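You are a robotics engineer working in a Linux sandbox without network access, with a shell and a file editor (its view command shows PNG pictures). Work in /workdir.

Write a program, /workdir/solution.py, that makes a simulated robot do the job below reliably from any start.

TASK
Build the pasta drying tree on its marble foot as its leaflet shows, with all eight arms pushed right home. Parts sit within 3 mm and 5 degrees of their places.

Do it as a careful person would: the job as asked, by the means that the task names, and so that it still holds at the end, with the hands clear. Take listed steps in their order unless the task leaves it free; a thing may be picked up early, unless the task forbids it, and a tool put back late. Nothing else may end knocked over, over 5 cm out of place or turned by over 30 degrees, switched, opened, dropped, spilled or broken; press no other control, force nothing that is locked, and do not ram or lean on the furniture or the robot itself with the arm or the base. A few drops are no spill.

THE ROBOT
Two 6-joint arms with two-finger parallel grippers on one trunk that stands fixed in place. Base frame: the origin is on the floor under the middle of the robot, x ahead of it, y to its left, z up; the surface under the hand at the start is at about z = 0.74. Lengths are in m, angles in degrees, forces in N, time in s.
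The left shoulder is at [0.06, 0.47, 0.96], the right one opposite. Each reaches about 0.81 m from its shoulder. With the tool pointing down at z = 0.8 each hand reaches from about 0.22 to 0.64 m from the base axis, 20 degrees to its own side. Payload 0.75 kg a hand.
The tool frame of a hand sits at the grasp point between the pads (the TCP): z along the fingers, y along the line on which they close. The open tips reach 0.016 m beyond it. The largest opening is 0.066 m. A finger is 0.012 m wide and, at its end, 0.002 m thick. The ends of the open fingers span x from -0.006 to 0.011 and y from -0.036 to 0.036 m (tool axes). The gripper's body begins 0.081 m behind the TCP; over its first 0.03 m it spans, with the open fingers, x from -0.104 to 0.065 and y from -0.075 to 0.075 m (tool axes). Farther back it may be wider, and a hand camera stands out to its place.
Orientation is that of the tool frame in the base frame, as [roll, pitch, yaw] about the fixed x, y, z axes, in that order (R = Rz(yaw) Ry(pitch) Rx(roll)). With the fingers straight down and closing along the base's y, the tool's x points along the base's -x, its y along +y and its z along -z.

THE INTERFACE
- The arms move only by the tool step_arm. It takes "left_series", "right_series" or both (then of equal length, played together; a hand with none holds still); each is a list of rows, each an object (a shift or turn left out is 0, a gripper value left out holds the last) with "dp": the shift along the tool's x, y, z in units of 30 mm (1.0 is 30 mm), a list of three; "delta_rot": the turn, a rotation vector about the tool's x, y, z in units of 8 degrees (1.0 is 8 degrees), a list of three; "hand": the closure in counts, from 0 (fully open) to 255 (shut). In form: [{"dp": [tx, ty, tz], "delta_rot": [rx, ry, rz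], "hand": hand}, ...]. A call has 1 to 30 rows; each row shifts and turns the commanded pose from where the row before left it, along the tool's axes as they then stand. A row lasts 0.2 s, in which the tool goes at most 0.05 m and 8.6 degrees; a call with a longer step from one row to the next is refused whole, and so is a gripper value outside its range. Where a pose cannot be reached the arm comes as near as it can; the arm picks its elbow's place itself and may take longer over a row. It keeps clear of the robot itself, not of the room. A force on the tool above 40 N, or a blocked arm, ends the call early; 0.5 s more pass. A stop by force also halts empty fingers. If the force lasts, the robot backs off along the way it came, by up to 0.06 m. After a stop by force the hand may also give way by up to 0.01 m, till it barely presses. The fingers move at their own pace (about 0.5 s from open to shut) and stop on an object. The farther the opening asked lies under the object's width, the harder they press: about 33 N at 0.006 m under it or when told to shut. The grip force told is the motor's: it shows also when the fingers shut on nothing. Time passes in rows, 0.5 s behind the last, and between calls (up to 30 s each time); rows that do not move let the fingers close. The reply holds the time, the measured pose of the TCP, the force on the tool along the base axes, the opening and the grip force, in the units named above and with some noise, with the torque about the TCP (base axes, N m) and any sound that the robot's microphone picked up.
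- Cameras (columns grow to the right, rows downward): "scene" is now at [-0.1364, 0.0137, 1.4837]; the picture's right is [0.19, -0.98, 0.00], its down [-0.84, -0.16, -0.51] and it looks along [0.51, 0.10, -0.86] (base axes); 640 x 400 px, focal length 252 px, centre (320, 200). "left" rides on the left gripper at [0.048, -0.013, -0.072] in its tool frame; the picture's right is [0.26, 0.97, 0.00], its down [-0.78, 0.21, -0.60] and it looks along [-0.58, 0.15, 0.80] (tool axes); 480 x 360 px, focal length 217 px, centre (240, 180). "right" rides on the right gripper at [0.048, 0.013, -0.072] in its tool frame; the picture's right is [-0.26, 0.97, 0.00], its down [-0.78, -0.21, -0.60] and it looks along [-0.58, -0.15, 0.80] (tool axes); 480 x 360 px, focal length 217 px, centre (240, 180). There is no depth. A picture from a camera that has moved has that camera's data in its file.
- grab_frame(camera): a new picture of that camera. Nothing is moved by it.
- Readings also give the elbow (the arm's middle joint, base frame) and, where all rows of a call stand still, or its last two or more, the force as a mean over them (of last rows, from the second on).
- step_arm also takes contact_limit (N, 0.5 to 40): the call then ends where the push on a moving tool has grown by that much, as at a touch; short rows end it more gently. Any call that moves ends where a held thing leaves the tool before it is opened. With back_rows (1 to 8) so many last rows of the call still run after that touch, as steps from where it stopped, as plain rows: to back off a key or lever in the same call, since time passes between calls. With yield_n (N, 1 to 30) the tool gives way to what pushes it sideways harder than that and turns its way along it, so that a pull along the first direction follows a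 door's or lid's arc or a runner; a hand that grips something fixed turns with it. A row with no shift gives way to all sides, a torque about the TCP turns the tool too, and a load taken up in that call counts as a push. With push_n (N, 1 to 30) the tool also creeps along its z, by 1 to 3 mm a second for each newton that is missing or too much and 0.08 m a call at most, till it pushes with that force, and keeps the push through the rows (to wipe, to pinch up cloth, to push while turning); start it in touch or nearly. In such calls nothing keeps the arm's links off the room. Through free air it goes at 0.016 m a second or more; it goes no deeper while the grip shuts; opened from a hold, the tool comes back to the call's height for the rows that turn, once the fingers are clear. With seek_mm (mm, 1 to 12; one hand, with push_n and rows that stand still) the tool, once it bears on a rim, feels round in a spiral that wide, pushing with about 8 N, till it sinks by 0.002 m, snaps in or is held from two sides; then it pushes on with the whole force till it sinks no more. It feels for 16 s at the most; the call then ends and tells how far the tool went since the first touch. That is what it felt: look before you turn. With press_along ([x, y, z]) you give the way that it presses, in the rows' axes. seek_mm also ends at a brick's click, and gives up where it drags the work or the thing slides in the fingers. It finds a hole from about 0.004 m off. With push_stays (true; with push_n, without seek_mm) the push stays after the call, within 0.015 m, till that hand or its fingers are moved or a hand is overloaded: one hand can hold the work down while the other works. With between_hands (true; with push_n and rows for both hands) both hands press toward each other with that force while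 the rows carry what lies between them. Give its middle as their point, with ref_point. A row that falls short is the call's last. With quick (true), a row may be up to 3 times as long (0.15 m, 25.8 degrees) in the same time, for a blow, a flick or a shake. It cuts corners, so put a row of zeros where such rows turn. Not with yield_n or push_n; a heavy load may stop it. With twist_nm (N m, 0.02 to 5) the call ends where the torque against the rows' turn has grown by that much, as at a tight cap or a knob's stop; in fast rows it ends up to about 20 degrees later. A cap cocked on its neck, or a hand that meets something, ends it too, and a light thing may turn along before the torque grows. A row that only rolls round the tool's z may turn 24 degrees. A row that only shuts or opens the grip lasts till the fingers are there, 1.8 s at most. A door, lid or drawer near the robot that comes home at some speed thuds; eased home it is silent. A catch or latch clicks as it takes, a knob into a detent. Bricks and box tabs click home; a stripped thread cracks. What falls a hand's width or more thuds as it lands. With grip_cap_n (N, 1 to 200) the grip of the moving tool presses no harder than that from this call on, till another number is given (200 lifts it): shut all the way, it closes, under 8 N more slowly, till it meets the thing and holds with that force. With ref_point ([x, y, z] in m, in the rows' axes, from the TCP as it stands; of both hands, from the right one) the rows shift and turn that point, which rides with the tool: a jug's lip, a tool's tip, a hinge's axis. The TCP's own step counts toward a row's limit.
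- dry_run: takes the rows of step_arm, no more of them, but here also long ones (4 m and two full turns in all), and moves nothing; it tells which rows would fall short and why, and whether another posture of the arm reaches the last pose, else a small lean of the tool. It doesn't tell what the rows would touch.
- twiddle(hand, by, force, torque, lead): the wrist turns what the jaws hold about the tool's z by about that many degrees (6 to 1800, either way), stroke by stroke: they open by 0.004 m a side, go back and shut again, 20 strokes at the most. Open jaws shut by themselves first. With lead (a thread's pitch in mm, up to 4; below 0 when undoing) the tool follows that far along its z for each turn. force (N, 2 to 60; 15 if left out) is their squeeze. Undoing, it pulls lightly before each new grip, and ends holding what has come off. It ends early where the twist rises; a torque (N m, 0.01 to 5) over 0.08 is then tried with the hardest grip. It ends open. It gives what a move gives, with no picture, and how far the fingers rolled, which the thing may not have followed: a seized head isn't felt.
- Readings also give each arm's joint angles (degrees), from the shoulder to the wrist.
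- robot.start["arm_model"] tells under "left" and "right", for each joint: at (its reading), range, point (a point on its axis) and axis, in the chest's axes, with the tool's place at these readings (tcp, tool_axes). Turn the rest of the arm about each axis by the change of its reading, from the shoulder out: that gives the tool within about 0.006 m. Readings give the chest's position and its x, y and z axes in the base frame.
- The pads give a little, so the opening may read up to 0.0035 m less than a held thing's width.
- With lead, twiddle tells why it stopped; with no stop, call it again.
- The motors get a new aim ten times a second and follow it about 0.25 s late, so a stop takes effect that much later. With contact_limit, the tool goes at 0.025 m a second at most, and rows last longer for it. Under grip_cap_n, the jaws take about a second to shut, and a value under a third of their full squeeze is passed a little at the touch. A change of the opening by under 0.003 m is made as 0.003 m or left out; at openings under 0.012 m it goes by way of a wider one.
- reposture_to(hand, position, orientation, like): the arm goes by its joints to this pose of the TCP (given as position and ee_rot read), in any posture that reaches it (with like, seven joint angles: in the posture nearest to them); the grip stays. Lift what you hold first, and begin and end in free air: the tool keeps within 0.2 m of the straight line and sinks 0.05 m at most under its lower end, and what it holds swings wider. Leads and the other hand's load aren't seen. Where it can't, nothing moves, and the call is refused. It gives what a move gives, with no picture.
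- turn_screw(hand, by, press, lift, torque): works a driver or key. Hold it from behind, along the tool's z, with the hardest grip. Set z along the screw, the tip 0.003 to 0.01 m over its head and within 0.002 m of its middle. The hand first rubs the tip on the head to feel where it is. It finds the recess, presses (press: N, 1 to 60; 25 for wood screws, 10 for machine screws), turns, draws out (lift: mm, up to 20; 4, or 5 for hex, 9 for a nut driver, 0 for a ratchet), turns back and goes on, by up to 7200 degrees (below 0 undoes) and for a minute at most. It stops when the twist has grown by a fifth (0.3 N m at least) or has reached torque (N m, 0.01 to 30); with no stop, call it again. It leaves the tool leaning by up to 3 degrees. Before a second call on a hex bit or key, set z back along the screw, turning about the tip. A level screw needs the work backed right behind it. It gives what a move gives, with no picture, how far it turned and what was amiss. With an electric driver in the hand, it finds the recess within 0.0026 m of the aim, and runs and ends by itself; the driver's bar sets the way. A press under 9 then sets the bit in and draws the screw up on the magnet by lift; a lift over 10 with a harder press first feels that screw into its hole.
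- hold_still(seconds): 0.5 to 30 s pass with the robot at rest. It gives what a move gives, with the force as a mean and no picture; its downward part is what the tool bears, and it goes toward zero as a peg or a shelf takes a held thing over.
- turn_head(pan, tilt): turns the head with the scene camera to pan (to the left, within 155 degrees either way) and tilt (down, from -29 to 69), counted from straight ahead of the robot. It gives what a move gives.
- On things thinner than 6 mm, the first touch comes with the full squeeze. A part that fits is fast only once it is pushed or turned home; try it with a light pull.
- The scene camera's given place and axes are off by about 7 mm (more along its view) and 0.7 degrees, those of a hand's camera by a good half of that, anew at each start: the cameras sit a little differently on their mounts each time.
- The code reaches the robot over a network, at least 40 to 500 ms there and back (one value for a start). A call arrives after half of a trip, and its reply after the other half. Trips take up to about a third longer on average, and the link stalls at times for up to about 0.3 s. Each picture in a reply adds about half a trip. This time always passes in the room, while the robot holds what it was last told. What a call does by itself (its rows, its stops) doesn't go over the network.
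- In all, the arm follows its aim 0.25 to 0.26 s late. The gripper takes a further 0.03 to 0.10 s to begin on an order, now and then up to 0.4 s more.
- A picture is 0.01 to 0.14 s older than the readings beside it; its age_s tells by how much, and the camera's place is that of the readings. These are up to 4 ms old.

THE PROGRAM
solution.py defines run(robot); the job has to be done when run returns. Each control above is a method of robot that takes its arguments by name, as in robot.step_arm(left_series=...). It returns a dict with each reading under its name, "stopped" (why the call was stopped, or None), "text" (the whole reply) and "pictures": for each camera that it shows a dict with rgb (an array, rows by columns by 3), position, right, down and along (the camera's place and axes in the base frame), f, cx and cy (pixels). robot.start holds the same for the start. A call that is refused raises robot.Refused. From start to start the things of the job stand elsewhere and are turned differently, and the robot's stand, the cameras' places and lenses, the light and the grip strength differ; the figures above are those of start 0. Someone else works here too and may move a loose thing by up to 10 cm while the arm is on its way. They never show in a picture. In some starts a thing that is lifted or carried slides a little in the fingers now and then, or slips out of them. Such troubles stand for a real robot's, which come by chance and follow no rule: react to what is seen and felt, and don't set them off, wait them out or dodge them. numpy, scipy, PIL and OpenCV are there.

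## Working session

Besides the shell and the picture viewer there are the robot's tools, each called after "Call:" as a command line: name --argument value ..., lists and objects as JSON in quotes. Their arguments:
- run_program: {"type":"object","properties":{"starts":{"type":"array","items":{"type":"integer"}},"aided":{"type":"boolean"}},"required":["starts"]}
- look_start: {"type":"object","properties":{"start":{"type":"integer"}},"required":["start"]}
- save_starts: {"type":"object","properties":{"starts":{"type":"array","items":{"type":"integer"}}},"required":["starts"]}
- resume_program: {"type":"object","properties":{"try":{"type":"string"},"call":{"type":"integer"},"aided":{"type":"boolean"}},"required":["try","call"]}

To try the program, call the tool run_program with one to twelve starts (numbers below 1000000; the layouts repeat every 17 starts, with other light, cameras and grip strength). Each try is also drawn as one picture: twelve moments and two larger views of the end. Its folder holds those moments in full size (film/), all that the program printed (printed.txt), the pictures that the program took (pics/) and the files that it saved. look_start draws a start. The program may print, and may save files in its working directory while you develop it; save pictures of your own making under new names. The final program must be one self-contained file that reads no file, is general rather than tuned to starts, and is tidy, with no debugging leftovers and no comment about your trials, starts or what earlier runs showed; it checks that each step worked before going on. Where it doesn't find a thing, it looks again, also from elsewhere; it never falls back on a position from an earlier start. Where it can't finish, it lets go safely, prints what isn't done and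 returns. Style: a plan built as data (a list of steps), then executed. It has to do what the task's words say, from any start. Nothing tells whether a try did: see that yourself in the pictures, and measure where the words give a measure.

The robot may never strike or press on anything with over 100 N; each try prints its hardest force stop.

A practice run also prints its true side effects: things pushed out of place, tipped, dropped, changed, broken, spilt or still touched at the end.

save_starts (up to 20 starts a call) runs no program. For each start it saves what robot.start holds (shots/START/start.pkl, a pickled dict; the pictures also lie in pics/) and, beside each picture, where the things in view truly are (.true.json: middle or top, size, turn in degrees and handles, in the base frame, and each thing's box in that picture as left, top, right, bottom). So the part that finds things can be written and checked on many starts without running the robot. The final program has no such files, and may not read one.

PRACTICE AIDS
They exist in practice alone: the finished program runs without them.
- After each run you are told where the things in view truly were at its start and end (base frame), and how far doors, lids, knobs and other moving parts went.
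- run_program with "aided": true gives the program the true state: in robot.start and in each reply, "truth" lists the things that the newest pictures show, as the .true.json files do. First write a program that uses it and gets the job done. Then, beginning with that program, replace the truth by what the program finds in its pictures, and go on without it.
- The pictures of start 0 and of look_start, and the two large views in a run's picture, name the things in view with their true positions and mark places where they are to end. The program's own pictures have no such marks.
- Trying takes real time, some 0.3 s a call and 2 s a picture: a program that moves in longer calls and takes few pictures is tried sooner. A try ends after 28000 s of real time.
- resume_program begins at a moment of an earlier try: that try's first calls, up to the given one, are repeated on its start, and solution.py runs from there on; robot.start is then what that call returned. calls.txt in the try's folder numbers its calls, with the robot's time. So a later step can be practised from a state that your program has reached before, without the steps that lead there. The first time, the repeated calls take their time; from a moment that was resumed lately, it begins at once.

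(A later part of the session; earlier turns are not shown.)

```bash
cd /workdir; cat src/70_hands.py src/75_build.py src/80_plan.py
```

```text
# ---------------------------------------------------------------- handling

Choice = namedtuple("Choice", "cost twin grasp destination")


class Handler(Cell):
    """Picks parts up, puts them down and fits them."""

    def choose(self, arm, part, destinations, extra=()):
        """The best grasp that has room both where the part is and at one of the destinations; None if none has."""
        space = Space(self, arm, part.opening, [part], extra)
        best, starts = Choice(np.inf, None, None, None), []
        for (roll, twin), (drawback, grasp) in product(part.twins(), part.grasps()):
            T = part.world() @ twin @ grasp
            starts.append(Choice(roll + drawback + arm.strain(T), twin, grasp, T))
        for cost, twin, grasp, T in sorted(starts, key=lambda choice: choice.cost):
            if cost >= best.cost:
                break
            cost += self.squeeze(space, T)
            ends = [(cost + arm.strain(there @ grasp), there) for there in destinations if cost < best.cost]
            for total, there in sorted(ends, key=lambda end: end[0])[:6]:
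                if total < best.cost:
                    total += self.squeeze(space, there @ grasp)
                    best = min(best, Choice(total, twin, grasp, there), key=lambda choice: choice.cost)
        return best if best.cost < np.inf else None

    @staticmethod
    def squeeze(space, T):
        """The drawback of how little room the hand has at T."""
        room = space.access(T)
        return 5 * ramp(room, 0.014, 0) if room > 2 * MM else np.inf

    def grasp(self, arm, part, grasp, looks=(APPROACH, 0.04)):
        """Shuts the fingers on a part, looking at it from these distances on the way in."""
        def goal(back):
            return part.world() @ grasp @ shift(0, 0, -back)

        self.park(self.other(arm))
        arm.grip(part.opening)
        self.travel(arm, goal(looks[0]))
        for back in (*looks[1:], 0.027):
            self.confirm(arm, part)
            arm.settle(goal(back), within=1.2 * MM if back < 0.03 else 4 * MM)
        arm.glide(goal(0), 0.007)
        arm.grip(0)
        if not part.fills(arm.width):
            arm.grip(part.opening)
            arm.glide(arm.pose @ shift(0, 0, -APPROACH))
            raise Trouble(f"the {arm.side} hand missed the {part.name}")
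        part.hand_over(arm.tool)
        part.blur(spread([1, 2, 1], [3, 1.5, 3]))
        between_pads = np.diag(np.array([0, 2.5 / MM, 0, 1 / DEG, 0, 1 / DEG]) ** 2)
        self.belief.learn(part, arm.tool, inverse(grasp), between_pads)
        arm.load, part.slack = part, spread([6, 0.5, 6], [1, 8, 1])

    def pick(self, arm, part, choice):
        part.T = part.T @ choice.twin
        self.grasp(arm, part, choice.grasp)
        arm.glide(shift(UP * 0.03) @ arm.pose, 0.007)

    def check_load(self, arm, view):
        """Measures how the held part now lies in the fingers."""
        part = arm.load
        for _ in range(2):
            if self.track(view, part):
                return
            part.blur(2 * part.slack)
        raise Trouble(f"the {part.name} is not to be seen in the {arm.side} hand")

    def let_go(self, arm):
        """Opens the fingers, leaving the part where it is, and draws the hand back."""
        part = arm.load
        arm.relax()
        arm.load, clear = None, arm.pose @ shift(0, 0, -0.055)
        if part.host:
            clear = shift(part.world()[:3, 2] * 0.035 * part.is_arm) @ clear
            part.reseat()
        else:
            part.hand_over(self.room)
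            T = part.T
            if slope_of(T) < 12:
                part.T, part.slack = frame(about_z(heading(T[:3, 0])), [*T[:2, 3], TABLE]), ON_TABLE
                part.blur(ON_TABLE / 9)
            else:
                part.slack = TUMBLED
                part.blur(TUMBLED / 4)
        arm.grip(part.opening)
        arm.glide(clear, 0.01)

    def set_down(self, arm, T):
        """Puts the held part on the table at T."""
        part = arm.load
        self.travel(arm, shift(UP * 0.035) @ T @ inverse(part.T))
        self.check_load(arm, self.picture(arm))
        arm.settle(shift(UP * 0.008) @ T, part.T, 2 * MM)
        arm.push(part.world(), shift(UP * -3 * MM) @ T, part.T)
        self.let_go(arm)
        self.confirm(arm, part)

    def enter(self, arm, host, seat):
        """Lines the held part up with a seat of host, by sight, and brings it home there."""
        part = arm.load

        def goal(out):
            return host.world() @ seat @ shift(0, 0, out) @ part.end

        def look():
            view = self.picture(arm)
            self.check_load(arm, view)
            if not self.track(view, host):
                self.doubt(arm, host, view)
            for each in host.below()[-1:]:
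                self.track(view, each)

        self.travel(arm, goal(part.depth + 0.035) @ inverse(part.T @ part.end))
        look()
        for lead in (7 * MM, 10 * MM, 13 * MM):
            for _ in range(3):
                arm.settle(goal(part.depth + 7 * MM), part.T @ part.end, 2 * MM)
                look()
                if arm.miss(goal(part.depth + 7 * MM), part.T @ part.end) < 3.5 * MM:
                    break
            arm.settle(goal(part.depth + 5 * MM), part.T @ part.end)
            arm.push(part.world() @ part.end, goal(part.depth - lead), part.T @ part.end)
            part.host, part.seat = host, seat
            if part.offset()[2, 3] < part.depth - 3.5 * MM and self.press(arm, goal(part.depth - lead)):
                return
            part.host = None
            arm.relax()
            arm.glide(part.world() @ shift(0, 0, part.depth + 7 * MM - (inverse(host.world() @ seat) @ part.world())[2, 3]),
                      0.004, part.T)
        raise Trouble(f"the {part.name} does not go into its fit")

    def press(self, arm, start):
        """Pushes the held part on in its fit. It is home when it is felt to stop there."""
        part = arm.load
        for beyond in (3.5 * MM, 6 * MM, 9 * MM):
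            goal = part.host.world() @ part.seat @ shift(0, 0, -beyond) @ part.end
            arm.push(start, goal, part.T @ part.end)
            start, out = goal, part.offset()[2, 3]
            if 2 * MM - beyond < out < 2 * MM:
                return True
        return False

    def proud(self, arm, part):
        """How far a fitted part is seen to stand out of its seat."""
        part.blur(spread(2, 1.5))
        view = self.picture(arm)
        self.track(view, part.host)
        if not self.track(view, part):
            self.doubt(arm, part, view)
        T = part.offset()
        return T[2, 3] + max(0, slope_of(T) - 2) * MM


# ---------------------------------------------------------------- building

SPAN = 0.16  # the radius that the fitted arms sweep


class Builder(Handler):
    """The steps of the job. The left hand stacks, turns and holds the tree; the right one fits the arms."""

    def __init__(self, robot):
        super().__init__(robot)
        self.workplace, self.squared = None, set()

    def survey(self):
        """Calibrates the cameras, finds the table and all parts, and chooses where to build."""
        for arm in self.arms if self.table is None else ():
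            for y in (0.3, 0.2, 0.38):
                arm.reset(pointing([0.3, y * arm.sign, 1.06], 0, 0))
                arm.grip(0.066)
                if self.calibrate(arm):
                    break
            arm.reset(arm.parked)
        first = self.overview() if self.table is None else None
        self.table = self.table or Table(first)
        for part in self.parts.values():
            while part.parent is None:
                self.seek(part)
        for arm in self.arms:
            self.park(arm)
        view = self.overview()
        if self.track(view, self.foot):
            self.table = Table(view)
        arms = [part.world() for part in self.parts.values() if part.is_arm]
        axis = np.linalg.svd([T[:3, 2] for T in arms])[2][0]
        self.table.rack = frame(about_z(heading(axis)), [*np.mean(arms, axis=0)[:2, 3], TABLE])
        self.workplace = self.best_workplace()

    def small_parts(self):
        return [part for part in self.loose() if part is not self.foot and not part.is_arm]

    def best_workplace(self):
        """Where both hands reach the tree well and its arms can swing round; the foot's own place if that will do."""
        spots = np.vstack([self.foot.at, self.table.spots(0.01, 0.09)])
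        rack = from_segment(spots, *carry(self.table.rack, [[0, -0.125, 0], [0, 0.125, 0]]))
        faults = np.array([self.left.distance(spots) - 0.6, self.right.distance(spots) - 0.71, 0.21 - rack,
                           spots[:, 0] + SPAN + 0.02 - min(self.table.backs), 0.085 - self.table.inset(spots)])
        drag = np.linalg.norm(spots - self.foot.at, axis=1)
        crowd = sum(ramp(np.linalg.norm(spots - part.at, axis=1), 0.2, 0.12) for part in self.small_parts())
        return spots[(20 * faults.clip(0).sum(0) + drag + 0.1 * (drag > 0) + 0.08 * crowd).argmin()]

    def canopy(self):
        """Points all over the room that the tree and its lower arms will take."""
        rings = [(0.03, z) for z in np.arange(0, 0.3, 0.02)] + [(r, 0.18) for r in np.arange(SPAN, 0.03, -0.02)]
        return np.array([self.workplace + level(a) * r + UP * z for r, z in rings for a in range(0, 360, 8)])

    def in_the_way(self):
        """The small parts that the foot would run into, or that could not be taken from under the arms."""
        for part in self.small_parts():
            lane = from_segment(part.at, self.foot.at, self.workplace)
            if lane < min(0.095 + part.shape.radius, np.linalg.norm(part.at - self.foot.at) - 2 * MM):
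                yield part
            elif part.name not in ("column", "dark hub") and np.linalg.norm(part.at - self.workplace) < 0.26:
                choice = self.choose(self.left, part, [part.world()], [self.canopy()])
                if choice is None or choice.cost > 5:
                    yield part

    def berths(self, part):
        """Free spots on the table, away from the tree, the best first."""
        spots = self.table.spots(0.02, 0.09 if part.is_arm else 0.05)
        arm = self.right if part.is_arm else self.left
        others = np.vstack([carry(other.world(), other.skin[::3]) for other in self.known([part])])
        room = np.linalg.norm(spots[:, None, :2] - others[:, :2], axis=2).min(1) - HALF_ARM * part.is_arm
        room = np.minimum(room, from_segment(spots, self.foot.at, self.workplace) - 0.075)
        faults = np.array([0.08 - room, 0.23 - np.linalg.norm(spots - self.workplace, axis=1),
                           abs(arm.distance(spots) - 0.42) - 0.12, spots[:, 0] + 0.12 - min(self.table.backs)])
        cost = 10 * faults.clip(0).sum(0) + 0.3 * np.linalg.norm(spots - part.at, axis=1)
        chosen = []
        for k in np.argsort(cost):
            if room[k] > 0.045 and len(chosen) < 3 and all(np.linalg.norm(spots[k] - spot) > 0.05 for spot in chosen):
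                chosen.append(spots[k])
        return chosen

    def resting_poses(self, part):
        """Lists of poses to put a part down in: standing, else lying across the left hand's way."""
        spots = self.berths(part)
        if not part.is_arm:
            for spot in spots:
                yield [frame(about_z(yaw), spot) for yaw in range(0, 360, 30)]
        for spot in spots:
            turns = range(0, 180, 30) if part.is_arm else (-90, 90)
            yield [frame(about_z(self.left.bearing(spot) + turn) @ about_y(90) @ about_z(face),
                         spot + UP * part.width / 2)
                   for turn in turns for face in ((0,) if part.is_arm else range(0, 360, 90))]

    def move_aside(self, part):
        """Moves a loose part to a free spot, with whichever hand can."""
        for destinations in self.resting_poses(part):
            choices = [(self.choose(arm, part, destinations), arm) for arm in self.arms]
            choices = [(choice, arm) for choice, arm in choices if choice]
            if choices:
                choice, arm = min(choices, key=lambda entry: entry[0].cost + 5 * (entry[1].load is not None))
                self.empty(arm)
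                self.pick(arm, part, choice)
                self.set_down(arm, choice.destination)
                return True
        return False

    def empty(self, arm, but=None):
        """Frees a hand: of the tree where it is, of a loose part at a free spot."""
        part = arm.load
        if part is None or part is but:
            return
        if part.host or part is self.foot:
            return self.let_go(arm)
        space = Space(self, arm, part.opening)
        for destinations in self.resting_poses(part):
            cost, T = self.easiest(arm, space, destinations)
            if cost < np.inf:
                return self.set_down(arm, T)
        raise Trouble(f"there is no place to put the {part.name} down")

    def easiest(self, arm, space, destinations):
        """The cost of the best of these poses for the held part, and that pose."""
        tools = [T @ inverse(arm.load.T) for T in destinations]
        costs = [arm.strain(T) + self.squeeze(space, T) for T in tools]
        return min(costs), destinations[int(np.argmin(costs))]

    def fetch(self, arm, part, destinations):
        """Picks up a loose part so that it can be brought to one of the destinations."""
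        choice = self.choose(arm, part, destinations)
        if choice:
            return self.pick(arm, part, choice)
        neighbours = sorted(self.small_parts(), key=lambda other: np.linalg.norm(other.at - part.at))
        if not any(self.move_aside(other) for other in [part] * part.is_arm + neighbours[:3]):
            self.mislay(part)
        raise Trouble(f"the {part.name} could not be taken as it lay")

    def make_room(self):
        for part in self.parts.values():
            if part.parent is None and not part.is_arm:
                self.seek(part)
        for arm in self.arms:
            self.empty(arm, self.foot)
        for part in list(self.in_the_way()):
            if not self.move_aside(part):
                self.workplace = self.best_workplace()

    def bring_foot(self):
        """Slides the foot, which is too heavy to lift, to the workplace by its tenon."""
        foot = self.foot
        for arm in self.arms:
            self.empty(arm)
        if foot.parent is None:
            self.seek(foot)
        if np.linalg.norm(foot.at - self.workplace) > 0.012:
            self.workplace = self.best_workplace()
            self.make_room()
        if np.linalg.norm(foot.at - self.workplace) > 0.012:
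            ends = [frame(about_z(turn) @ foot.world()[:3, :3], self.workplace) for turn in (0, -20, 20)]
            choices = [(self.choose(arm, foot, ends), arm) for arm in self.arms]
            choice, arm = min(choices, key=lambda entry: entry[0].cost if entry[0] else np.inf)
            if choice is None:
                raise Trouble("neither hand can slide the foot")
            self.grasp(arm, foot, choice.grasp)
            for _ in range(3):
                if np.linalg.norm(foot.at - self.workplace) > 0.007:
                    lead = unit(self.workplace - foot.at) * 5 * MM
                    arm.glide(shift(lead) @ choice.destination, 0.006, foot.T)
            self.let_go(arm)
            self.park(self.right)
        for side in (20, -20):
            self.park(self.right)
            if not self.peer(self.left, foot.at + UP * 0.03, side, 0.06):
                raise Trouble("the left hand can't get near the foot")
            self.confirm(self.left, foot)

    def fit(self, arm, part, host, seats):
        """Fits a part at one of these seats of host, lets go, and sees that it is home."""
        self.empty(arm, part)
        if part.host is None:
            if part.parent is None:
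                self.seek(part)
            destinations = [host.world() @ seat for seat in seats]
            if arm.load is None:
                self.fetch(arm, part, destinations)
            cost, T = self.easiest(arm, Space(self, arm, part.opening), destinations)
            if cost == np.inf:
                self.empty(arm)
                raise Trouble(f"the {part.name} lay awkwardly in the hand")
            self.enter(arm, host, next(seat for seat, there in zip(seats, destinations) if there is T))
        else:
            if arm.load is None:
                choice = self.choose(arm, part, [part.world()])
                if choice is None:
                    raise Trouble(f"the {part.name} is out of the hand's reach")
                self.grasp(arm, part, choice.grasp)
            self.press(arm, part.world() @ part.end)
        self.let_go(arm)
        if self.proud(arm, part) > 1.6 * MM:
            raise Trouble(f"the {part.name} is not quite home")
        part.home = True

    def stack(self, name, host_name):
        part, host = self.parts[name], self.parts[host_name]
        self.empty(self.right)
        self.park(self.right)
        self.fit(self.left, part, host, host.top_seats())

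    def turn(self, hub, degrees):
        """Turns the whole tree by the held hub, keeping it upright over its foot."""
        foot, below = self.foot, hub.below()
        drift = (self.workplace - foot.at).clip(-3 * MM, 3 * MM) * (abs(degrees) > 30)
        at = foot.at + drift + UP * sum(part.shape.height for part in below)
        try:
            self.left.glide(frame(about_z(heading(hub.world()[:3, 0]) + degrees), at), 0.012, hub.T)
        finally:
            if hub.parent is self.left.tool and abs(degrees) > 6:
                for part in below[1:]:
                    part.reseat()
                foot.T = foot.T @ frame(about_z(heading(hub.offset()[:3, 0])))
                foot.blur(spread([4, 4, 0], [0, 0, 5]))
                self.belief.learn(hub, hub.host, hub.seat, np.linalg.inv(hub.play()))

    def stroke(self, hub):
        """Takes the hub anew by two flats without holes, and turns it clockwise into the holding pose."""
        self.empty(self.left)
        side, yaw = self.left.bearing(self.foot.at) - 45, heading(hub.world()[:3, 0])
        degrees = (yaw + hub.kind.first_hole + 45 - side - 8) % 90 + 8

        def grasp(tilt):
            return pointing(UP * 0.028, side + degrees - yaw, tilt) @ inverse(PAD)

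        tilt = min((30, 35, 40, 45), key=lambda tilt: abs(tilt - 40) / 10 + sum(
            self.left.strain(hub.world() @ frame(about_z(turn)) @ grasp(tilt)) for turn in (0, -degrees)))
        self.grasp(self.left, hub, grasp(tilt), looks=(0.055,))
        self.turn(hub, -degrees - PLAY)
        self.turn(hub, PLAY)

    def fitted_arms(self, hub):
        return [part for part in self.parts.values() if part.is_arm and part.host is hub]

    def present(self, hub):
        """Turns and holds the tree with a hole that wants an arm toward the right hand; gives its seat and its arm."""
        for _ in range(5):
            if self.left.load is hub:
                facing = level(self.left.bearing(self.foot.at) - 90)
                seat = max(hub.hole_seats(), key=lambda seat: (hub.world() @ seat)[:3, 2] @ facing)
                there = [part for part in self.fitted_arms(hub) if np.allclose(part.seat, seat)]
                if not (there and there[0].home) and (hub.world() @ seat)[:3, 2] @ facing > 0.95:
                    return seat, there[0] if there else None
            if self.right.load and self.right.load.host:
                self.let_go(self.right)
            self.stroke(hub)
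        raise Trouble(f"no hole of the {hub.name} comes round")

    def fit_arm(self, hub_name, _):
        hub = self.parts[hub_name]
        seat, part = self.present(hub)
        part = part or self.right.load
        if part is None:
            spare = [part for part in self.parts.values() if part.is_arm and part.host is None]
            if not any(part.parent for part in spare):
                self.seek(spare[0])
            part = min((part for part in spare if part.parent), key=lambda part: self.right.distance(part.at))
        self.fit(self.right, part, hub, [seat])

    def square_up(self, hub_name):
        """Turning leaves every tenon at one end of its play; turning back and forth shares that out."""
        hub = self.parts[hub_name]
        self.park(self.right)
        if self.left.load is not hub:
            self.stroke(hub)
        joints = len(hub.below())
        self.turn(hub, PLAY * (2 * joints - 3))
        self.turn(hub, -PLAY * (joints - 2))
        self.let_go(self.left)
        self.confirm(self.left, hub)
        self.squared.add(hub_name)

    def withdraw(self):
        """Frees both hands and takes them clear, as far as that can be done."""
        for arm in self.arms:
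            for action in (self.empty, self.park):
                try:
                    action(arm)
                except Trouble as trouble:
                    print(trouble)


# -------------------------------------------------------------------- plan

Step = namedtuple("Step", "words action arguments")


def tier(hub):
    return [*(Step(f"push arm {n} of 4 home in the {hub}", Builder.fit_arm, (hub, n)) for n in range(1, 5)),
            Step(f"square up the tree under the {hub}", Builder.square_up, (hub,))]


PLAN = [
    Step("find the parts", Builder.survey, ()),
    Step("make room for the tree", Builder.make_room, ()),
    Step("bring the foot within reach", Builder.bring_foot, ()),
    Step("put the column on the foot", Builder.stack, ("column", "foot")),
    Step("put the dark hub on the column", Builder.stack, ("dark hub", "column")),
    *tier("dark hub"),
    Step("put the spacer on the dark hub", Builder.stack, ("spacer", "dark hub")),
    Step("put the teal hub on the spacer", Builder.stack, ("teal hub", "spacer")),
    *tier("teal hub"),
    Step("put the finial on the teal hub", Builder.stack, ("finial", "teal hub")),
]
TRIES = 8


def holds(builder, step):
    """Whether what a finished step achieved is still so."""
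    if step.action is Builder.bring_foot:
        return builder.foot.parent is not None and np.linalg.norm(builder.foot.at - builder.workplace) < 0.04
    if step.action is Builder.stack:
        return builder.parts[step.arguments[0]].home
    if step.action is Builder.fit_arm:
        return sum(part.home for part in builder.fitted_arms(builder.parts[step.arguments[0]])) >= step.arguments[1]
    return True


def run(robot):
    builder, finished, failures = Builder(robot), set(), Counter()
    while True:
        open_steps = [step for step in PLAN if step not in finished or not holds(builder, step)]
        if not open_steps or failures[open_steps[0]] >= TRIES:
            break
        step = open_steps[0]
        try:
            step.action(builder, *step.arguments)
            finished.add(step)
            print("done:", step.words)
        except Trouble as trouble:
            failures[step] += 1
            print(f"trouble ({step.words}): {trouble}")
    builder.withdraw()
    for step in open_steps:
        print("not done:", step.words)
```

```bash
cd /workdir; cat dev/dbg.py; cat tools/exp.sh; ls dev tools runs; ls runs/017_start2 | head -100
```

```text
# development hooks, appended to the program for experiments
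import pickle, os, sys, time, traceback
np.set_printoptions(precision=1, suppress=True, linewidth=200)
NAMES={'marble foot':'foot','tall column':'column','dark hub':'dark hub','short spacer':'spacer','teal hub':'teal hub','ball finial':'finial'}
def mmdeg(x): return np.r_[x[:3]/MM,x[3:]/DEG]
class D:
    calls=0; t=0; n=0; reply={}; truth=[]; view=None; cell=None; out=None; resume=None; stop_after=None; fits=[]
def log(*a):
    if D.out is None: D.out=open('log.txt','w')
    _print('[%d %.0fs]'%(D.calls,D.t),*a,file=D.out,flush=True)
_print=print
def print(*a):
    log('##',*a)
    if not str(a[0]).startswith('done'): _print('[%d]'%D.calls,*a)
class Proxy:
    def __init__(s,r): s.r=r; s.start=r.start; s.Refused=r.Refused
    def __getattr__(s,name):
        f=getattr(s.r,name)
        def call(**k):
            try: r=f(**k)
            except s.Refused as e: D.calls+=1; log('REFUSED',name,e); raise
            D.calls+=1; D.t=r.get('t',D.t); D.reply=r
            if name=='grab_frame' and 'truth' in r: D.truth=r['truth']
            x=[l[:200] for l in r['text'].split('\n') if not l.startswith(('left_','right_','left joints','right joints','chest','head','t:','truth'))]
            if x and name!='grab_frame': log('   TEXT',name,x)
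            return r
        return call
def wrap_method(cls,name,after=None,before=None):
    f=getattr(cls,name)
    def g(s,*a,**k):
        m=before(s,*a,**k) if before else None
        r=f(s,*a,**k)
        if after: after(s,r,m,*a,**k)
        return r
    setattr(cls,name,g)
def flush_view():
    v=D.view
    if v is None: return
    im=cv2.resize(v.rgb[:,:,::-1],None,fx=2,fy=2,interpolation=cv2.INTER_CUBIC)
    for px,col in v.marks:
        for p in px: cv2.circle(im,tuple(int(x) for x in np.round((p+0.5)*2-0.5)),1,col,-1)
    cv2.imwrite('fit%03d.jpg'%v.n,im if v.camera is D.cell.head else im[::-1,::-1]); D.view=None
def new_view(s,v,m,*a):
    flush_view(); D.n+=1; v.n=D.n; v.marks=[]; D.view=v; log(' pic',v.n,a[0].side if a else 'scene')
wrap_method(Cell,'picture',new_view); wrap_method(Cell,'overview',new_view)
wrap_method(Sight,'best_fit',lambda s,r,m,*a,**k:D.fits.append(r))
def pre_track(s,view,part,*a): D.fits=[]; return s.belief.relative(part,view.camera)[0] if part.parent else None
def post_track(s,r,m,view,part,*a):
    if not D.fits or D.fits[0].count<20 and not r: return
    T=s.belief.relative(part,view.camera)[0] if part.parent else D.fits[-1].T
    if not r and a: T=D.fits[-1].T
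    view.marks.append((view.edges(part.shape,T,s.blockers(view,part))[1],(0,0,255) if r else (255,0,255)))
    R=view.camera.world()[:3,:3]
    log('    ','ident' if a else 'track',part.name,'OK' if r else 'NO',' '.join('%.2f/%d'%(f.share,f.count) for f in D.fits),mmdeg(np.kron(np.eye(2),R)@gap(T,m)) if m is not None and r else carry(view.camera.world(),T[:3,3])/MM)
wrap_method(Sight,'track',post_track,pre_track); wrap_method(Sight,'identify',post_track,pre_track)
wrap_method(Sight,'untwist',lambda s,r,m,v,p:log('     untwist',p.name,'%.1f'%r,'yaw %.1f'%heading(p.world()[:3,0])) if p.kind.twists else None)
wrap_method(Cell,'calibrate',lambda s,r,m,a:log('  calibrate',a.side,r,a.camera.T[:3,3]/MM))
def F(arm): return np.array(D.reply.get(arm.side+'_ft_force',[0,0,0]))
wrap_method(Arm,'settle',lambda s,r,m,T,tip=np.eye(4),within=0:log('   settle',s.side,D.calls-m,mmdeg(gap(s.pose@tip,T))),lambda s,*a,**k:D.calls)
wrap_method(Arm,'push',lambda s,r,m,a,T,tip:log('   push',s.side,mmdeg(gap(s.pose@tip,T)),'F',F(s),'other moved',(s.cell.other(s).pose[:3,3]-m)/MM),lambda s,*a:s.cell.other(s).pose[:3,3])
wrap_method(Handler,'grasp',lambda s,r,m,arm,part,g,**k:log('  GRASPED',arm.side,part.name,'w %.1f'%(arm.width/MM),'tilt %.0f'%(180-slope_of(arm.pose)),mmdeg(gap(part.T,inverse(g))),'q',arm.linkage.read.round(0)))
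wrap_method(Handler,'press',lambda s,r,m,arm,a:log('  PRESSED',r,arm.load.name,mmdeg(gap(arm.load.offset(),np.eye(4)))))
def truths():
    T={NAMES.get(t['name'],t['name']):t for t in D.truth}; out=[]
    for n in NAMES.values():
        if n in T and (n=='foot' or T[n]['centre'][2]>0.82): out.append('%s %s y%.0f t%.0f'%(n,[round(x*1000) for x in T[n]['centre']],T[n]['yaw'],T[n]['tilt']))
    for t in D.truth:
        if t['name']=='drying arm' and t['centre'][2]>0.88:
            h=T.get('dark hub' if t['centre'][2]<0.96 else 'teal hub')
            if h: out.append('d%.0f'%(103-1000*np.hypot(*(np.array(h['centre'])-t['centre'])[:2])))
    return ' | '.join(out)
wrap_method(Handler,'proud',lambda s,r,m,arm,part:log('  PROUD',part.name,'%.1f'%(r/MM),mmdeg(gap(part.offset(),np.eye(4))),truths()))
wrap_method(Builder,'turn',lambda s,r,m,hub,d:log('  TURNED %.0f'%d,'%.1f'%wrap(heading(hub.world()[:3,0])-m),'F',F(s.left),s.foot.at/MM),lambda s,hub,d:heading(hub.world()[:3,0]))
wrap_method(Cell,'confirm',lambda s,r,m,arm,part:log('     truth',truths()) if part.host and D.truth else None)
wrap_method(Builder,'best_workplace',lambda s,r,m:log('  workplace',r/MM,'foot',s.foot.at/MM,'table',np.array([s.table.front,*s.table.backs])/MM))
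wrap_method(Handler,'set_down',None,lambda s,arm,T:log('  SET DOWN',arm.load.name,T[:3,3]/MM))
import types
_m=sys.modules['sol']=types.ModuleType('sol')
for _n,_c in list(globals().items()):
    if isinstance(_c,type) and _c.__module__==__name__: _c.__module__='sol'; setattr(_m,_n,_c)
def snapshot(b,finished):
    r=b.robot; b.robot=None
    for a in b.arms: a.robot=None
    pickle.dump((b,[PLAN.index(s) for s in finished]),open('state%04d.pkl'%D.calls,'wb')); b.robot=r
    for a in b.arms: a.robot=r
def run(robot):
    robot=Proxy(robot); t0=time.process_time()
    builder, finished, failures = Builder(robot), set(), Counter()
    if D.resume:
        builder,f=pickle.load(open(D.resume,'rb')); finished={PLAN[k] for k in f}; builder.robot=robot; D.calls=int(D.resume[-8:-4])
        for a in builder.arms: a.robot=robot
    D.cell=builder
    try:
        while True:
            open_steps = [step for step in PLAN if step not in finished or not holds(builder, step)]
            if not open_steps or failures[open_steps[0]] >= TRIES or sum(failures.values())>=MAXFAIL: break
            step = open_steps[0]; snapshot(builder,finished)
            try:
                step.action(builder, *step.arguments); finished.add(step); print("done:", step.words)
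                if D.stop_after==PLAN.index(step): break
            except Trouble as trouble:
                failures[step] += 1; print(f"trouble ({step.words}): {trouble}")
        builder.withdraw()
        for step in open_steps[:1]: print("not done:", step.words)
    except Exception: print(traceback.format_exc()[-900:])
    flush_view(); print('calls',D.calls,'pics',D.n,'cpu %.0f'%(time.process_time()-t0))
MAXFAIL=10
#!/bin/bash
# builds solution.py from the core, the development hooks and optional lines
cd /workdir; cat src/*.py dev/dbg.py > solution.py; for l in "$@"; do echo "$l" >> solution.py; done; python -c "import solution"
dev:
__pycache__
common.py
data.py
dbg.py
dims.py
drv.py
e1.py
e2.py
e3.py
e4.py
e5.py
e6.py
e7.py
e8.py
fake.py
kin.py
models.py
vis.py

runs:
002_start7
003_start0
004_start0
005_start1
005_start2
005_start3
005_start6
006_start0
006_start7
007_start2
008_start2
009_start2
010_start2
011_start2
012_start2
013_start2
014_start10
014_start9
015_start2
016_start2
017_start2

tools:
exp.sh
mont.py
calls.txt
film
film.png
fit001.jpg
fit002.jpg
fit003.jpg
fit004.jpg
fit005.jpg
fit006.jpg
fit007.jpg
fit008.jpg
fit009.jpg
fit010.jpg
fit011.jpg
fit012.jpg
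fit013.jpg
fit014.jpg
fit015.jpg
fit016.jpg
fit017.jpg
fit018.jpg
fit019.jpg
fit020.jpg
fit021.jpg
fit022.jpg
fit023.jpg
fit024.jpg
fit025.jpg
fit026.jpg
fit027.jpg
fit028.jpg
fit029.jpg
fit030.jpg
fit031.jpg
fit032.jpg
fit033.jpg
fit034.jpg
fit035.jpg
fit036.jpg
fit037.jpg
fit038.jpg
fit039.jpg
fit040.jpg
fit041.jpg
fit042.jpg
fit043.jpg
fit044.jpg
fit045.jpg
fit046.jpg
fit047.jpg
fit048.jpg
fit049.jpg
fit050.jpg
fit051.jpg
fit052.jpg
fit053.jpg
fit054.jpg
fit055.jpg
fit056.jpg
fit057.jpg
fit058.jpg
fit059.jpg
fit060.jpg
fit061.jpg
fit062.jpg
fit063.jpg
log.txt
pics
printed.txt
solution.py
state0000.pkl
state0041.pkl
state0060.pkl
state0067.pkl
state0077.pkl
state0096.pkl
state0136.pkl
state0146.pkl
state0167.pkl
state0208.pkl
```

View /workdir/start0/pics/000_scene.png

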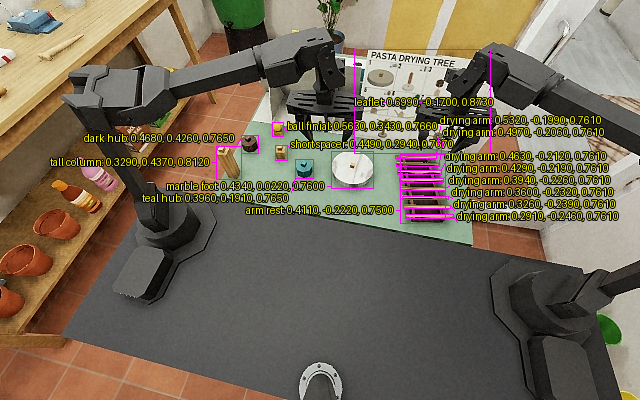

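```bash
cd /workdir; grep -v "stops so far" runs/017_start2/log.txt | grep -v "track arm" | cut -c1-190 | sed -n '95,330p'
```

```text
[41 100s]   workplace [431.5  88.9 740. ] foot [431.5  88.9 740. ] table [275. 650. 670.]
[41 100s] ## done: find the parts
[44 109s]  pic 21 left
[44 109s]      track finial OK 0.63/117 0.65/117 [ 0.5  3.3  2.2  0.6 -0.   0.1]
[45 111s]    settle left 1 [-0.5 -0.9 -0.1  0.   0.   0. ]
[46 111s]  pic 22 left
[46 111s]      track finial OK 0.63/118 0.78/119 [ 0.9  2.4 -0.3  0.1  0.1 -0. ]
[47 114s]    settle left 1 [ 0.5 -0.9 -0.3 -0.  -0.2 -0.2]
[49 117s]   GRASPED left finial w 33.2 tilt 25 [ 0.7  0.  -0.2  0.   0.1  0. ] q [ -45.   39.   96.   23.   60. -136.]
[50 120s]   SET DOWN finial [390. 440. 740.]
[54 134s]  pic 23 left
[54 134s]      track finial OK 0.82/78 [ 0.4  0.4 -0.7 -1.3 -0.1 -0.4]
[55 137s]    settle left 1 [ 0.1  1.1  0.3 -0.   0.1  0.1]
[56 139s]    push left [ 1.4 -0.3  1.7 -0.1 -0.5  0. ] F [1.4 3.8 9.9] other moved [0. 0. 0.]
[60 144s]  pic 24 left
[60 144s]      track finial OK 0.59/116 0.59/116 [-0.5  2.5 -0.3  0.7  0.3  0.7]
[60 144s] ## done: make room for the tree
[63 153s]  pic 25 left
[64 153s]  pic 26 left
[64 153s]      track foot OK 0.98/91 [ 0.8 -0.9  0.2 -0.2 -0.  -0.1]
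[64 153s]      untwist foot 2.1 yaw -25.1
[66 158s]  pic 27 left
[67 158s]  pic 28 left
[67 158s]      track foot OK 0.94/107 [ 0.2 -2.1  0.5 -0.4  0.  -0.1]
[67 158s]      untwist foot 0.7 yaw -25.3
[67 158s] ## done: bring the foot within reach
[69 162s]  pic 29 left
[69 162s]      track column OK 0.79/256 [ 0.1  0.5 -0.3  0.4  0.1 -0.4]
[70 165s]    settle left 1 [-0.4  0.2  1.  -0.1 -0.1 -0.1]
[71 165s]  pic 30 left
[71 165s]      track column OK 0.76/255 [ 0.1 -0.1 -0.2  0.2  0.2 -0.3]
[72 167s]    settle left 1 [-0.2 -0.4  0.8  0.2  0.   0. ]
[74 171s]   GRASPED left column w 33.5 tilt 35 [ 2.2 -0.   0.8  0.   0.1  0. ] q [-23.  41.  83. -37.  28.  51.]
[77 178s]  pic 31 left
[77 178s]      track column OK 0.56/117 0.64/123 [ 0.1  0.3 -0.  -1.4  0.6  0.3]
[77 178s]      track foot NO 0.37/62 0.44/52 [432.3  88.6 740. ]
[77 178s] ## trouble (put the column on the foot): the foot was not seen where it should be
[77 178s]   SET DOWN column [530. 480. 740.]
[79 183s]  pic 32 left
[79 183s]      track column NO 0.50/127 0.52/129 [530.  480.8 773.4]
[79 183s]      track column OK 0.56/167 0.52/129 [ -0.3  -0.9 -16.6  -0.9   0.5  -0.3]
[83 190s]    settle left 4 [ 2.3 -0.9  3.8 -0.2 -0.4  0.3]
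[84 192s]    push left [ 3.7  0.3 10.8  0.1 -1.1  0.2] F [-0.3  5.  22.1] other moved [0. 0. 0.]
[88 197s]  pic 33 left
[88 197s]      track column OK 0.81/257 [-2.1  1.1 -0.2 -0.1  0.1 -0.6]
[90 204s]  pic 34 left
[90 204s]      track teal hub NO 0.00/251 0.06/297 [541.7 294.7 740. ]
[90 204s]      ident foot OK 0.93/123 [433.3  88.  740. ]
[92 208s]  pic 35 left
[93 208s]  pic 36 left
[93 208s]      track foot OK 0.99/89 [-0.   0.6 -0.1 -0.1 -0.   0.2]
[93 208s]      untwist foot 1.2 yaw -26.3
[95 212s]  pic 37 left
[96 212s]  pic 38 left
[96 212s]      track foot OK 0.92/104 [-0.5 -0.9  0.5 -0.2 -0.   0.2]
[96 212s]      untwist foot 0.3 yaw -26.1
[96 212s] ## done: bring the foot within reach
[99 221s]  pic 39 left
[99 221s]      track column OK 0.71/256 [ 1.2  2.8  0.8  1.  -0.  -0.1]
[100 224s]    settle left 1 [-0.1 -0.6 -3.6  0.3  0.6 -0.5]
[101 224s]  pic 40 left
[101 224s]      track column OK 0.63/212 0.66/223 [-0.1  0.2 -0.3 -0.3  0.  -0.1]
[103 228s]    settle left 2 [ 0.3  0.   0.1  0.1 -0.1 -0.1]
[105 231s]   GRASPED left column w 33.5 tilt 35 [-0.1 -0.  -0.6  0.   0.2 -0. ] q [ -13.   42.   83.   35.   69. -124.]
[109 245s]  pic 41 left
[109 245s]      track column OK 0.73/125 [-0.1 -0.4  0.3  1.5 -0.7 -0.6]
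[109 245s]      track foot OK 0.87/71 [-1.1 -0.4  0.3 -0.2  0.1  0.1]
[112 251s]    settle left 3 [-0.2 -0.3 -1.5  0.3  0.1  0. ]
[113 251s]  pic 42 left
[113 251s]      track column OK 0.74/125 [ 0.  -0.   0.1  0.1 -0.   0. ]
[113 251s]      track foot OK 0.85/46 [-0.1 -0.6  0.4 -0.   0.  -0. ]
[113 251s]    settle left 0 [-0.   0.2  0.2  0.4  0.   0.1]
[114 253s]    push left [ 1.2 -1.5  8.6 -0.3  0.   0.7] F [ 2.7  0.8 13.3] other moved [0. 0. 0.]
[118 259s]    settle left 2 [ 1.6  0.6  0.1 -0.  -0.1  0.2]
[119 259s]  pic 43 left
[119 259s]      track column OK 0.67/121 0.73/140 [-0.2  0.1  0.2  0.1  0.3  0.2]
[119 259s]      track foot OK 0.91/46 [-0.2  0.3  0.1  0.1  0.1 -0.1]
[122 265s]    settle left 3 [ 0.3 -0.1 -0.8  0.1 -0.1  0.2]
[123 267s]    push left [-0.6 -1.3  0.1  0.  -0.1 -0.1] F [ 3.3 -2.1  4.6] other moved [0. 0. 0.]
[124 268s]    push left [-0.8 -2.4  7.  -0.3  0.1 -0. ] F [ 0.3  2.8 11.8] other moved [0. 0. 0.]
[125 270s]    push left [-0.8 -2.7  9.4 -0.5  0.2 -0. ] F [-4.7  5.5 14.2] other moved [0. 0. 0.]
[126 271s]    push left [-0.7 -3.1 12.4 -0.7  0.2  0.2] F [-5.2  8.3 17.5] other moved [0. 0. 0.]
[126 271s]   PRESSED False column [-0.7  3.1  3.4  0.7  0.1  0.2]
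[129 276s]    settle left 1 [-0.5  0.5 -0.4 -0.  -0.  -0.1]
[130 276s]  pic 44 left
[130 276s]      track column OK 0.70/122 0.92/130 [ 0.2  2.4 -4.1  1.7 -0.2 -0.8]
[130 276s]      track foot OK 1.00/38 [-0.6  0.3 -0.4  0.1  0.1  0. ]
[132 280s]    settle left 2 [ 0.1  0.1 -0.9  0.1 -0.1  0. ]
[133 280s]  pic 45 left
[133 280s]      track column OK 0.94/127 [-0.   0.1  0.1 -0.   0.  -0.1]
[133 280s]      track foot OK 1.00/45 [ 0.3 -0.5  0.3 -0.1 -0.1 -0. ]
[133 280s]    settle left 0 [-0.2  0.5  0.9  0.2  0.1 -0.1]
[134 283s]    push left [ 0.6 -1.2  9.7 -0.7  0.5  0.6] F [-4.1  4.9 12.6] other moved [0. 0. 0.]
[136 286s] ## trouble (put the column on the foot): the column does not go into its fit
[138 287s]  pic 46 left
[138 287s]      track column OK 0.91/131 [-0.2  0.2  0.1  0.1  0.2  0.1]
[138 287s]      track foot OK 0.95/55 [ 0.3  0.5 -0.1  0.1 -0.1  0.1]
[139 290s]    settle left 1 [-0.4 -0.6 -1.2  0.1  0.2  0.1]
[140 290s]  pic 47 left
[140 290s]      track column OK 0.93/125 [-0.1  0.1  0.   0.1  0.1 -0.1]
[140 290s]      track foot OK 0.96/45 [-0.3 -0.1  0.3 -0.   0.   0. ]
[140 290s]    settle left 0 [-0.2 -0.4  0.5  0.2  0.3  0. ]
[141 292s]    push left [-1.1 -1.3 -0.2 -0.1  0.1 -0.4] F [ 3.  -0.9  4.6] other moved [0. 0. 0.]
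[142 294s]    push left [-0.7 -1.5  3.  -0.1 -0.1 -0. ] F [1.7 1.2 9.5] other moved [0. 0. 0.]
[142 294s]   PRESSED True column [-0.   1.7 -0.5  0.1  0.1 -0. ]
[146 299s]  pic 48 left
[146 299s]      track foot OK 1.00/32 [ 0.2  0.2 -0.1  0.1 -0.1  0. ]
[146 299s]      track column OK 0.80/240 [-0.9 -1.7 -0.  -0.5  0.2 -0.5]
[146 299s]   PROUD column 0.0 [ 0.1  1.8  0.   0.5  0.1 -0.5] foot [437, 84, 760] y-116 t0 | column [437, 84, 838] y65 t0
[146 299s] ## done: put the column on the foot
[149 312s]  pic 49 left
[149 312s]      track dark hub OK 0.83/271 [ 0.2  1.4 -0.4  0.4 -0.1 -0.4]
[149 312s]      untwist dark hub 0.3 yaw 41.9
[150 315s]    settle left 1 [ 0.6  0.4  0.9  0.  -0.1 -0.4]
[151 315s]  pic 50 left
[151 315s]      track dark hub OK 0.83/269 [-0.1  0.5  0.1 -0.   0.  -0.1]
[151 315s]      untwist dark hub 0.1 yaw 41.9
[152 317s]    settle left 1 [ 0.5 -0.4  0.6  0.1  0.2 -0.3]
[154 320s]   GRASPED left dark hub w 55.6 tilt 35 [ 0.8  0.   0.8 -0.   0.   0. ] q [ -39.   30.  119.   56.   42. -134.]
[158 334s]  pic 51 left
[158 334s]      track dark hub OK 0.80/216 [ 0.6  0.5  0.6  0.5 -0.1  0.4]
[158 334s]      track column OK 0.73/133 [-0.2  0.1 -0.1  0.1  0.2  0.9]
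[159 337s]    settle left 1 [ 0.3 -1.1 -1.  -0.   0.1 -0.1]
[160 337s]  pic 52 left
[160 337s]      track dark hub OK 0.80/216 [ 0.   0.1  0.   0.1 -0.   0. ]
[160 337s]      track column OK 0.97/88 [ 0.2  0.1 -0.1  0.2 -0.1  0.2]
[161 339s]    settle left 1 [ 0.7 -0.6 -0.6 -0.   0.2  0. ]
[162 341s]    push left [-0.6 -1.1 -1.5  0.  -0.   0. ] F [3.  0.1 5.3] other moved [0. 0. 0.]
[163 343s]    push left [-0.8 -2.7  4.1 -0.5  0.1  0. ] F [ 7.  -2.6 11.3] other moved [0. 0. 0.]
[163 343s]   PRESSED True dark hub [ 2.8  0.4  0.5  0.1 -0.5  0. ]
[167 348s]  pic 53 left
[167 348s]      track column OK 0.98/59 [-0.  -0.3 -0.2 -0.  -0.  -0. ]
[167 348s]      track dark hub OK 0.77/270 [-0.1 -1.  -0.6  0.  -0.3 -0.4]
[167 348s]   PROUD dark hub -0.4 [ 0.9  0.4 -0.4  0.2  0.1 -0.4] foot [437, 84, 760] y-116 t0 | column [437, 84, 838] y65 t0 | dark hub [437, 84, 921] y-116 t0
[167 348s] ## done: put the dark hub on the column
[170 357s]  pic 54 left
[170 357s]      track dark hub OK 0.82/269 [ 3.3  0.9  2.2  0.2 -0.5  0.2]
[170 357s]      track column OK 1.00/66 [-0.  -0.4 -0.1 -0.1  0.   0. ]
[170 357s]      truth foot [437, 84, 760] y-116 t0 | column [437, 84, 838] y65 t0 | dark hub [437, 84, 921] y-116 t0
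[171 359s]    settle left 1 [ 0.8 -0.1  0.  -0.  -0.2  0.1]
[173 363s]   GRASPED left dark hub w 55.6 tilt 40 [ 1.3 -0.   0.3  0.   0.1  0. ] q [-51.  18. 101.  34.  29. -57.]
[174 368s]   TURNED -67 -66.1 F [-3.4  1.7 -2.9] [431.4  88.8 740. ]
[175 370s]   TURNED 2 1.9 F [ 2.8 -1.5 -0.4] [431.4  88.8 740. ]
[178 377s]  pic 55 right
[179 380s]    settle right 1 [ 1.9 -0.4 -0.5  0.2  0.1 -0.5]
[180 380s]  pic 56 right
[182 383s]    settle right 2 [ 0.8  0.1 -0.4 -0.  -0.1 -0.2]
[184 387s]   GRASPED right arm 7 w 8.8 tilt 34 [ 1.   0.1 -0.1 -0.   0.1 -0. ] q [  40.   28.  121.   85.   20. -109.]
[188 397s]  pic 57 right
[188 397s]      track dark hub OK 0.61/44 0.72/43 [ 0.2  0.8  0.5 -0.7  0.5  1.7]
[188 397s]      track column OK 0.88/100 [ 2.1  1.   0.9  0.2 -0.5 -1.6]
[190 401s]    settle right 2 [ 0.4 -0.5 -0.4 -0.1 -0.2  0. ]
[191 401s]  pic 58 right
[191 401s]      track dark hub OK 0.74/39 [-0.   0.8  0.1  0.2  0.2  1.1]
[191 401s]      track column OK 0.86/80 [-0.   0.2 -0.1 -0.  -0.   0. ]
[192 403s]    settle right 1 [ 0.4  0.2 -0.5 -0.1 -0.   0. ]
[193 405s]    push right [-2.4 -1.8 -2.8 -0.4  0.4 -0. ] F [-13.9 -21.7  -0.7] other moved [3.6 3.6 0.5]
[196 409s]    settle right 1 [ 1.2  0.9  0.2 -0.1 -0.4  0. ]
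[197 409s]  pic 59 right
[197 409s]      track dark hub OK 0.81/37 [-0.5  0.3 -0.  -0.  -0.2  0.2]
[197 409s]      track column OK 0.78/113 [ 0.9  0.7  0.1  0.2 -0.2  0.4]
[197 409s]    settle right 0 [ 0.5 -0.9  0.4 -0.1 -0.1 -0.3]
[198 412s]    push right [-2.8 -3.6 -5.5 -0.7  0.7 -0.5] F [-15.7 -24.3  -2. ] other moved [4.  4.1 0.3]
[201 416s]    settle right 1 [-0.3 -0.7 -1.3 -0.1 -0.1  0.1]
[202 416s]  pic 60 right
[202 416s]      track dark hub OK 0.72/36 [ 0.2 -0.3 -0.1 -0.2  0.1 -0. ]
[202 416s]      track column OK 0.71/78 [ 0.   0.1 -0.1 -0.   0.   0.1]
[203 419s]    settle right 1 [-0.6  0.3 -1.   0.  -0.  -0.1]
[204 419s]  pic 61 right
[204 419s]      track dark hub OK 0.81/48 [ 0.5  0.6  0.4 -0.6  0.6 -0.1]
[204 419s]      track column OK 0.95/66 [-0.1  0.3 -0.2 -0.   0.   0.2]
[205 421s]    settle right 1 [ 0.2  0.3 -0.7 -0.   0.1 -0. ]
[206 423s]    push right [-4.7 -4.2 -7.2 -0.9  1.  -0.3] F [-19.3 -27.3  -1.7] other moved [5.9 5.9 0.4]
[208 426s] ## trouble (push arm 1 of 4 home in the dark hub): the arm 7 does not go into its fit
[210 428s]  pic 62 right
[210 428s]      track dark hub OK 0.77/26 [ 0.2 -0.   0.2 -0.  -0.1 -0. ]
[210 428s]      track column OK 0.91/45 [ 0.1 -0.   0.  -0.  -0.  -0.1]
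[211 430s]    settle right 1 [ 0.5 -0.4 -0.6 -0.   0.1  0.1]
[212 430s]  pic 63 right
[212 430s]      track dark hub OK 0.89/45 [-0.   0.2  0.2  0.3 -0.3 -0.1]
[212 430s]      track column OK 0.93/57 [ 0.  0. -0. -0. -0.  0.]
[213 432s]    settle right 1 [ 0.8  0.  -0.2 -0.1 -0.1 -0. ]
[214 434s]    push right [-0.6 -0.2  0.1  0.1  0.   0. ] F [-11.7 -17.6  -2.7] other moved [ 0.5  0.6 -0.2]
[215 437s]    push right [-2.7 -2.6 -1.  -0.5  0.4 -0.2] F [-17.2 -25.3  -1.9] other moved [2.5 2.5 0. ]
[216 438s]    push right [-4.5 -4.7 -1.5 -1.   0.6 -0.2] F [-20.6 -30.6  -1.4] other moved [ 2.4  2.5 -0.1]
[218 441s] ## trouble (push arm 1 of 4 home in the dark hub): the right arm was stopped
[226 461s] ## not done: push arm 1 of 4 home in the dark hub
[226 461s] ## calls 226 pics 63 cpu 25
```

View /workdir/runs/017_start2/film.png

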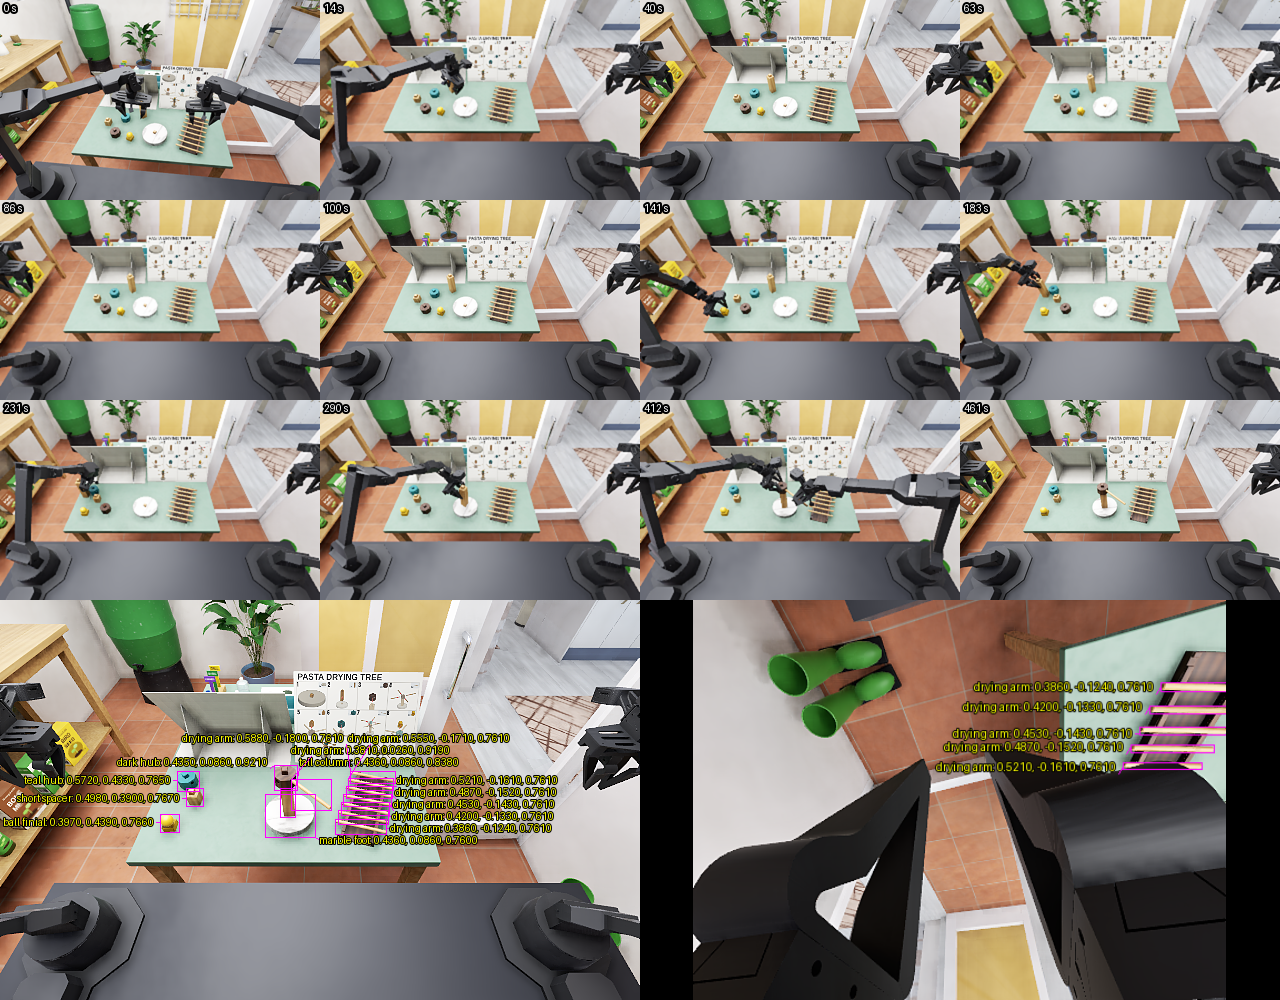

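```bash
cd /workdir; cat tools/mont.py; ls runs/017_start2/film; cat runs/017_start2/printed.txt | tail -30; python tools/mont.py /tmp/m.png 3 0.55 runs/017_start2/fit0{29,30,31,32,33,34}.jpg
```

```text
import sys, cv2, numpy as np, os
# usage: mont.py out cols scale [rot] files...
out=sys.argv[1]; cols=int(sys.argv[2]); sc=float(sys.argv[3]); fs=sys.argv[4:]
rot=False
if fs[0]=='rot': rot=True; fs=fs[1:]
ims=[]
for f in fs:
    im=cv2.imread(f)
    if rot and 'scene' not in f: im=im[::-1,::-1].copy()
    im=cv2.resize(im,None,fx=sc,fy=sc,interpolation=cv2.INTER_CUBIC if sc>1 else cv2.INTER_AREA)
    cv2.putText(im,os.path.basename(f)[:-4],(4,14),0,0.5,(0,0,255),1)
    ims.append(im)
H=max(i.shape[0] for i in ims);W=max(i.shape[1] for i in ims)
ims=[cv2.copyMakeBorder(i,0,H-i.shape[0],0,W-i.shape[1],0) for i in ims]
while len(ims)%cols: ims.append(np.zeros_like(ims[0]))
cv2.imwrite(out,np.vstack([np.hstack(ims[i:i+cols]) for i in range(0,len(ims),cols)]))
00_0s.png
01_14s.png
02_40s.png
03_63s.png
04_86s.png
05_100s.png
06_141s.png
07_183s.png
08_231s.png
09_290s.png
10_412s.png
11_461s.png
[77] trouble (put the column on the foot): the foot was not seen where it should be
[136] trouble (put the column on the foot): the column does not go into its fit
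[208] trouble (push arm 1 of 4 home in the dark hub): the arm 7 does not go into its fit
[218] trouble (push arm 1 of 4 home in the dark hub): the right arm was stopped
[226] not done: push arm 1 of 4 home in the dark hub
[226] calls 226 pics 63 cpu 25
```

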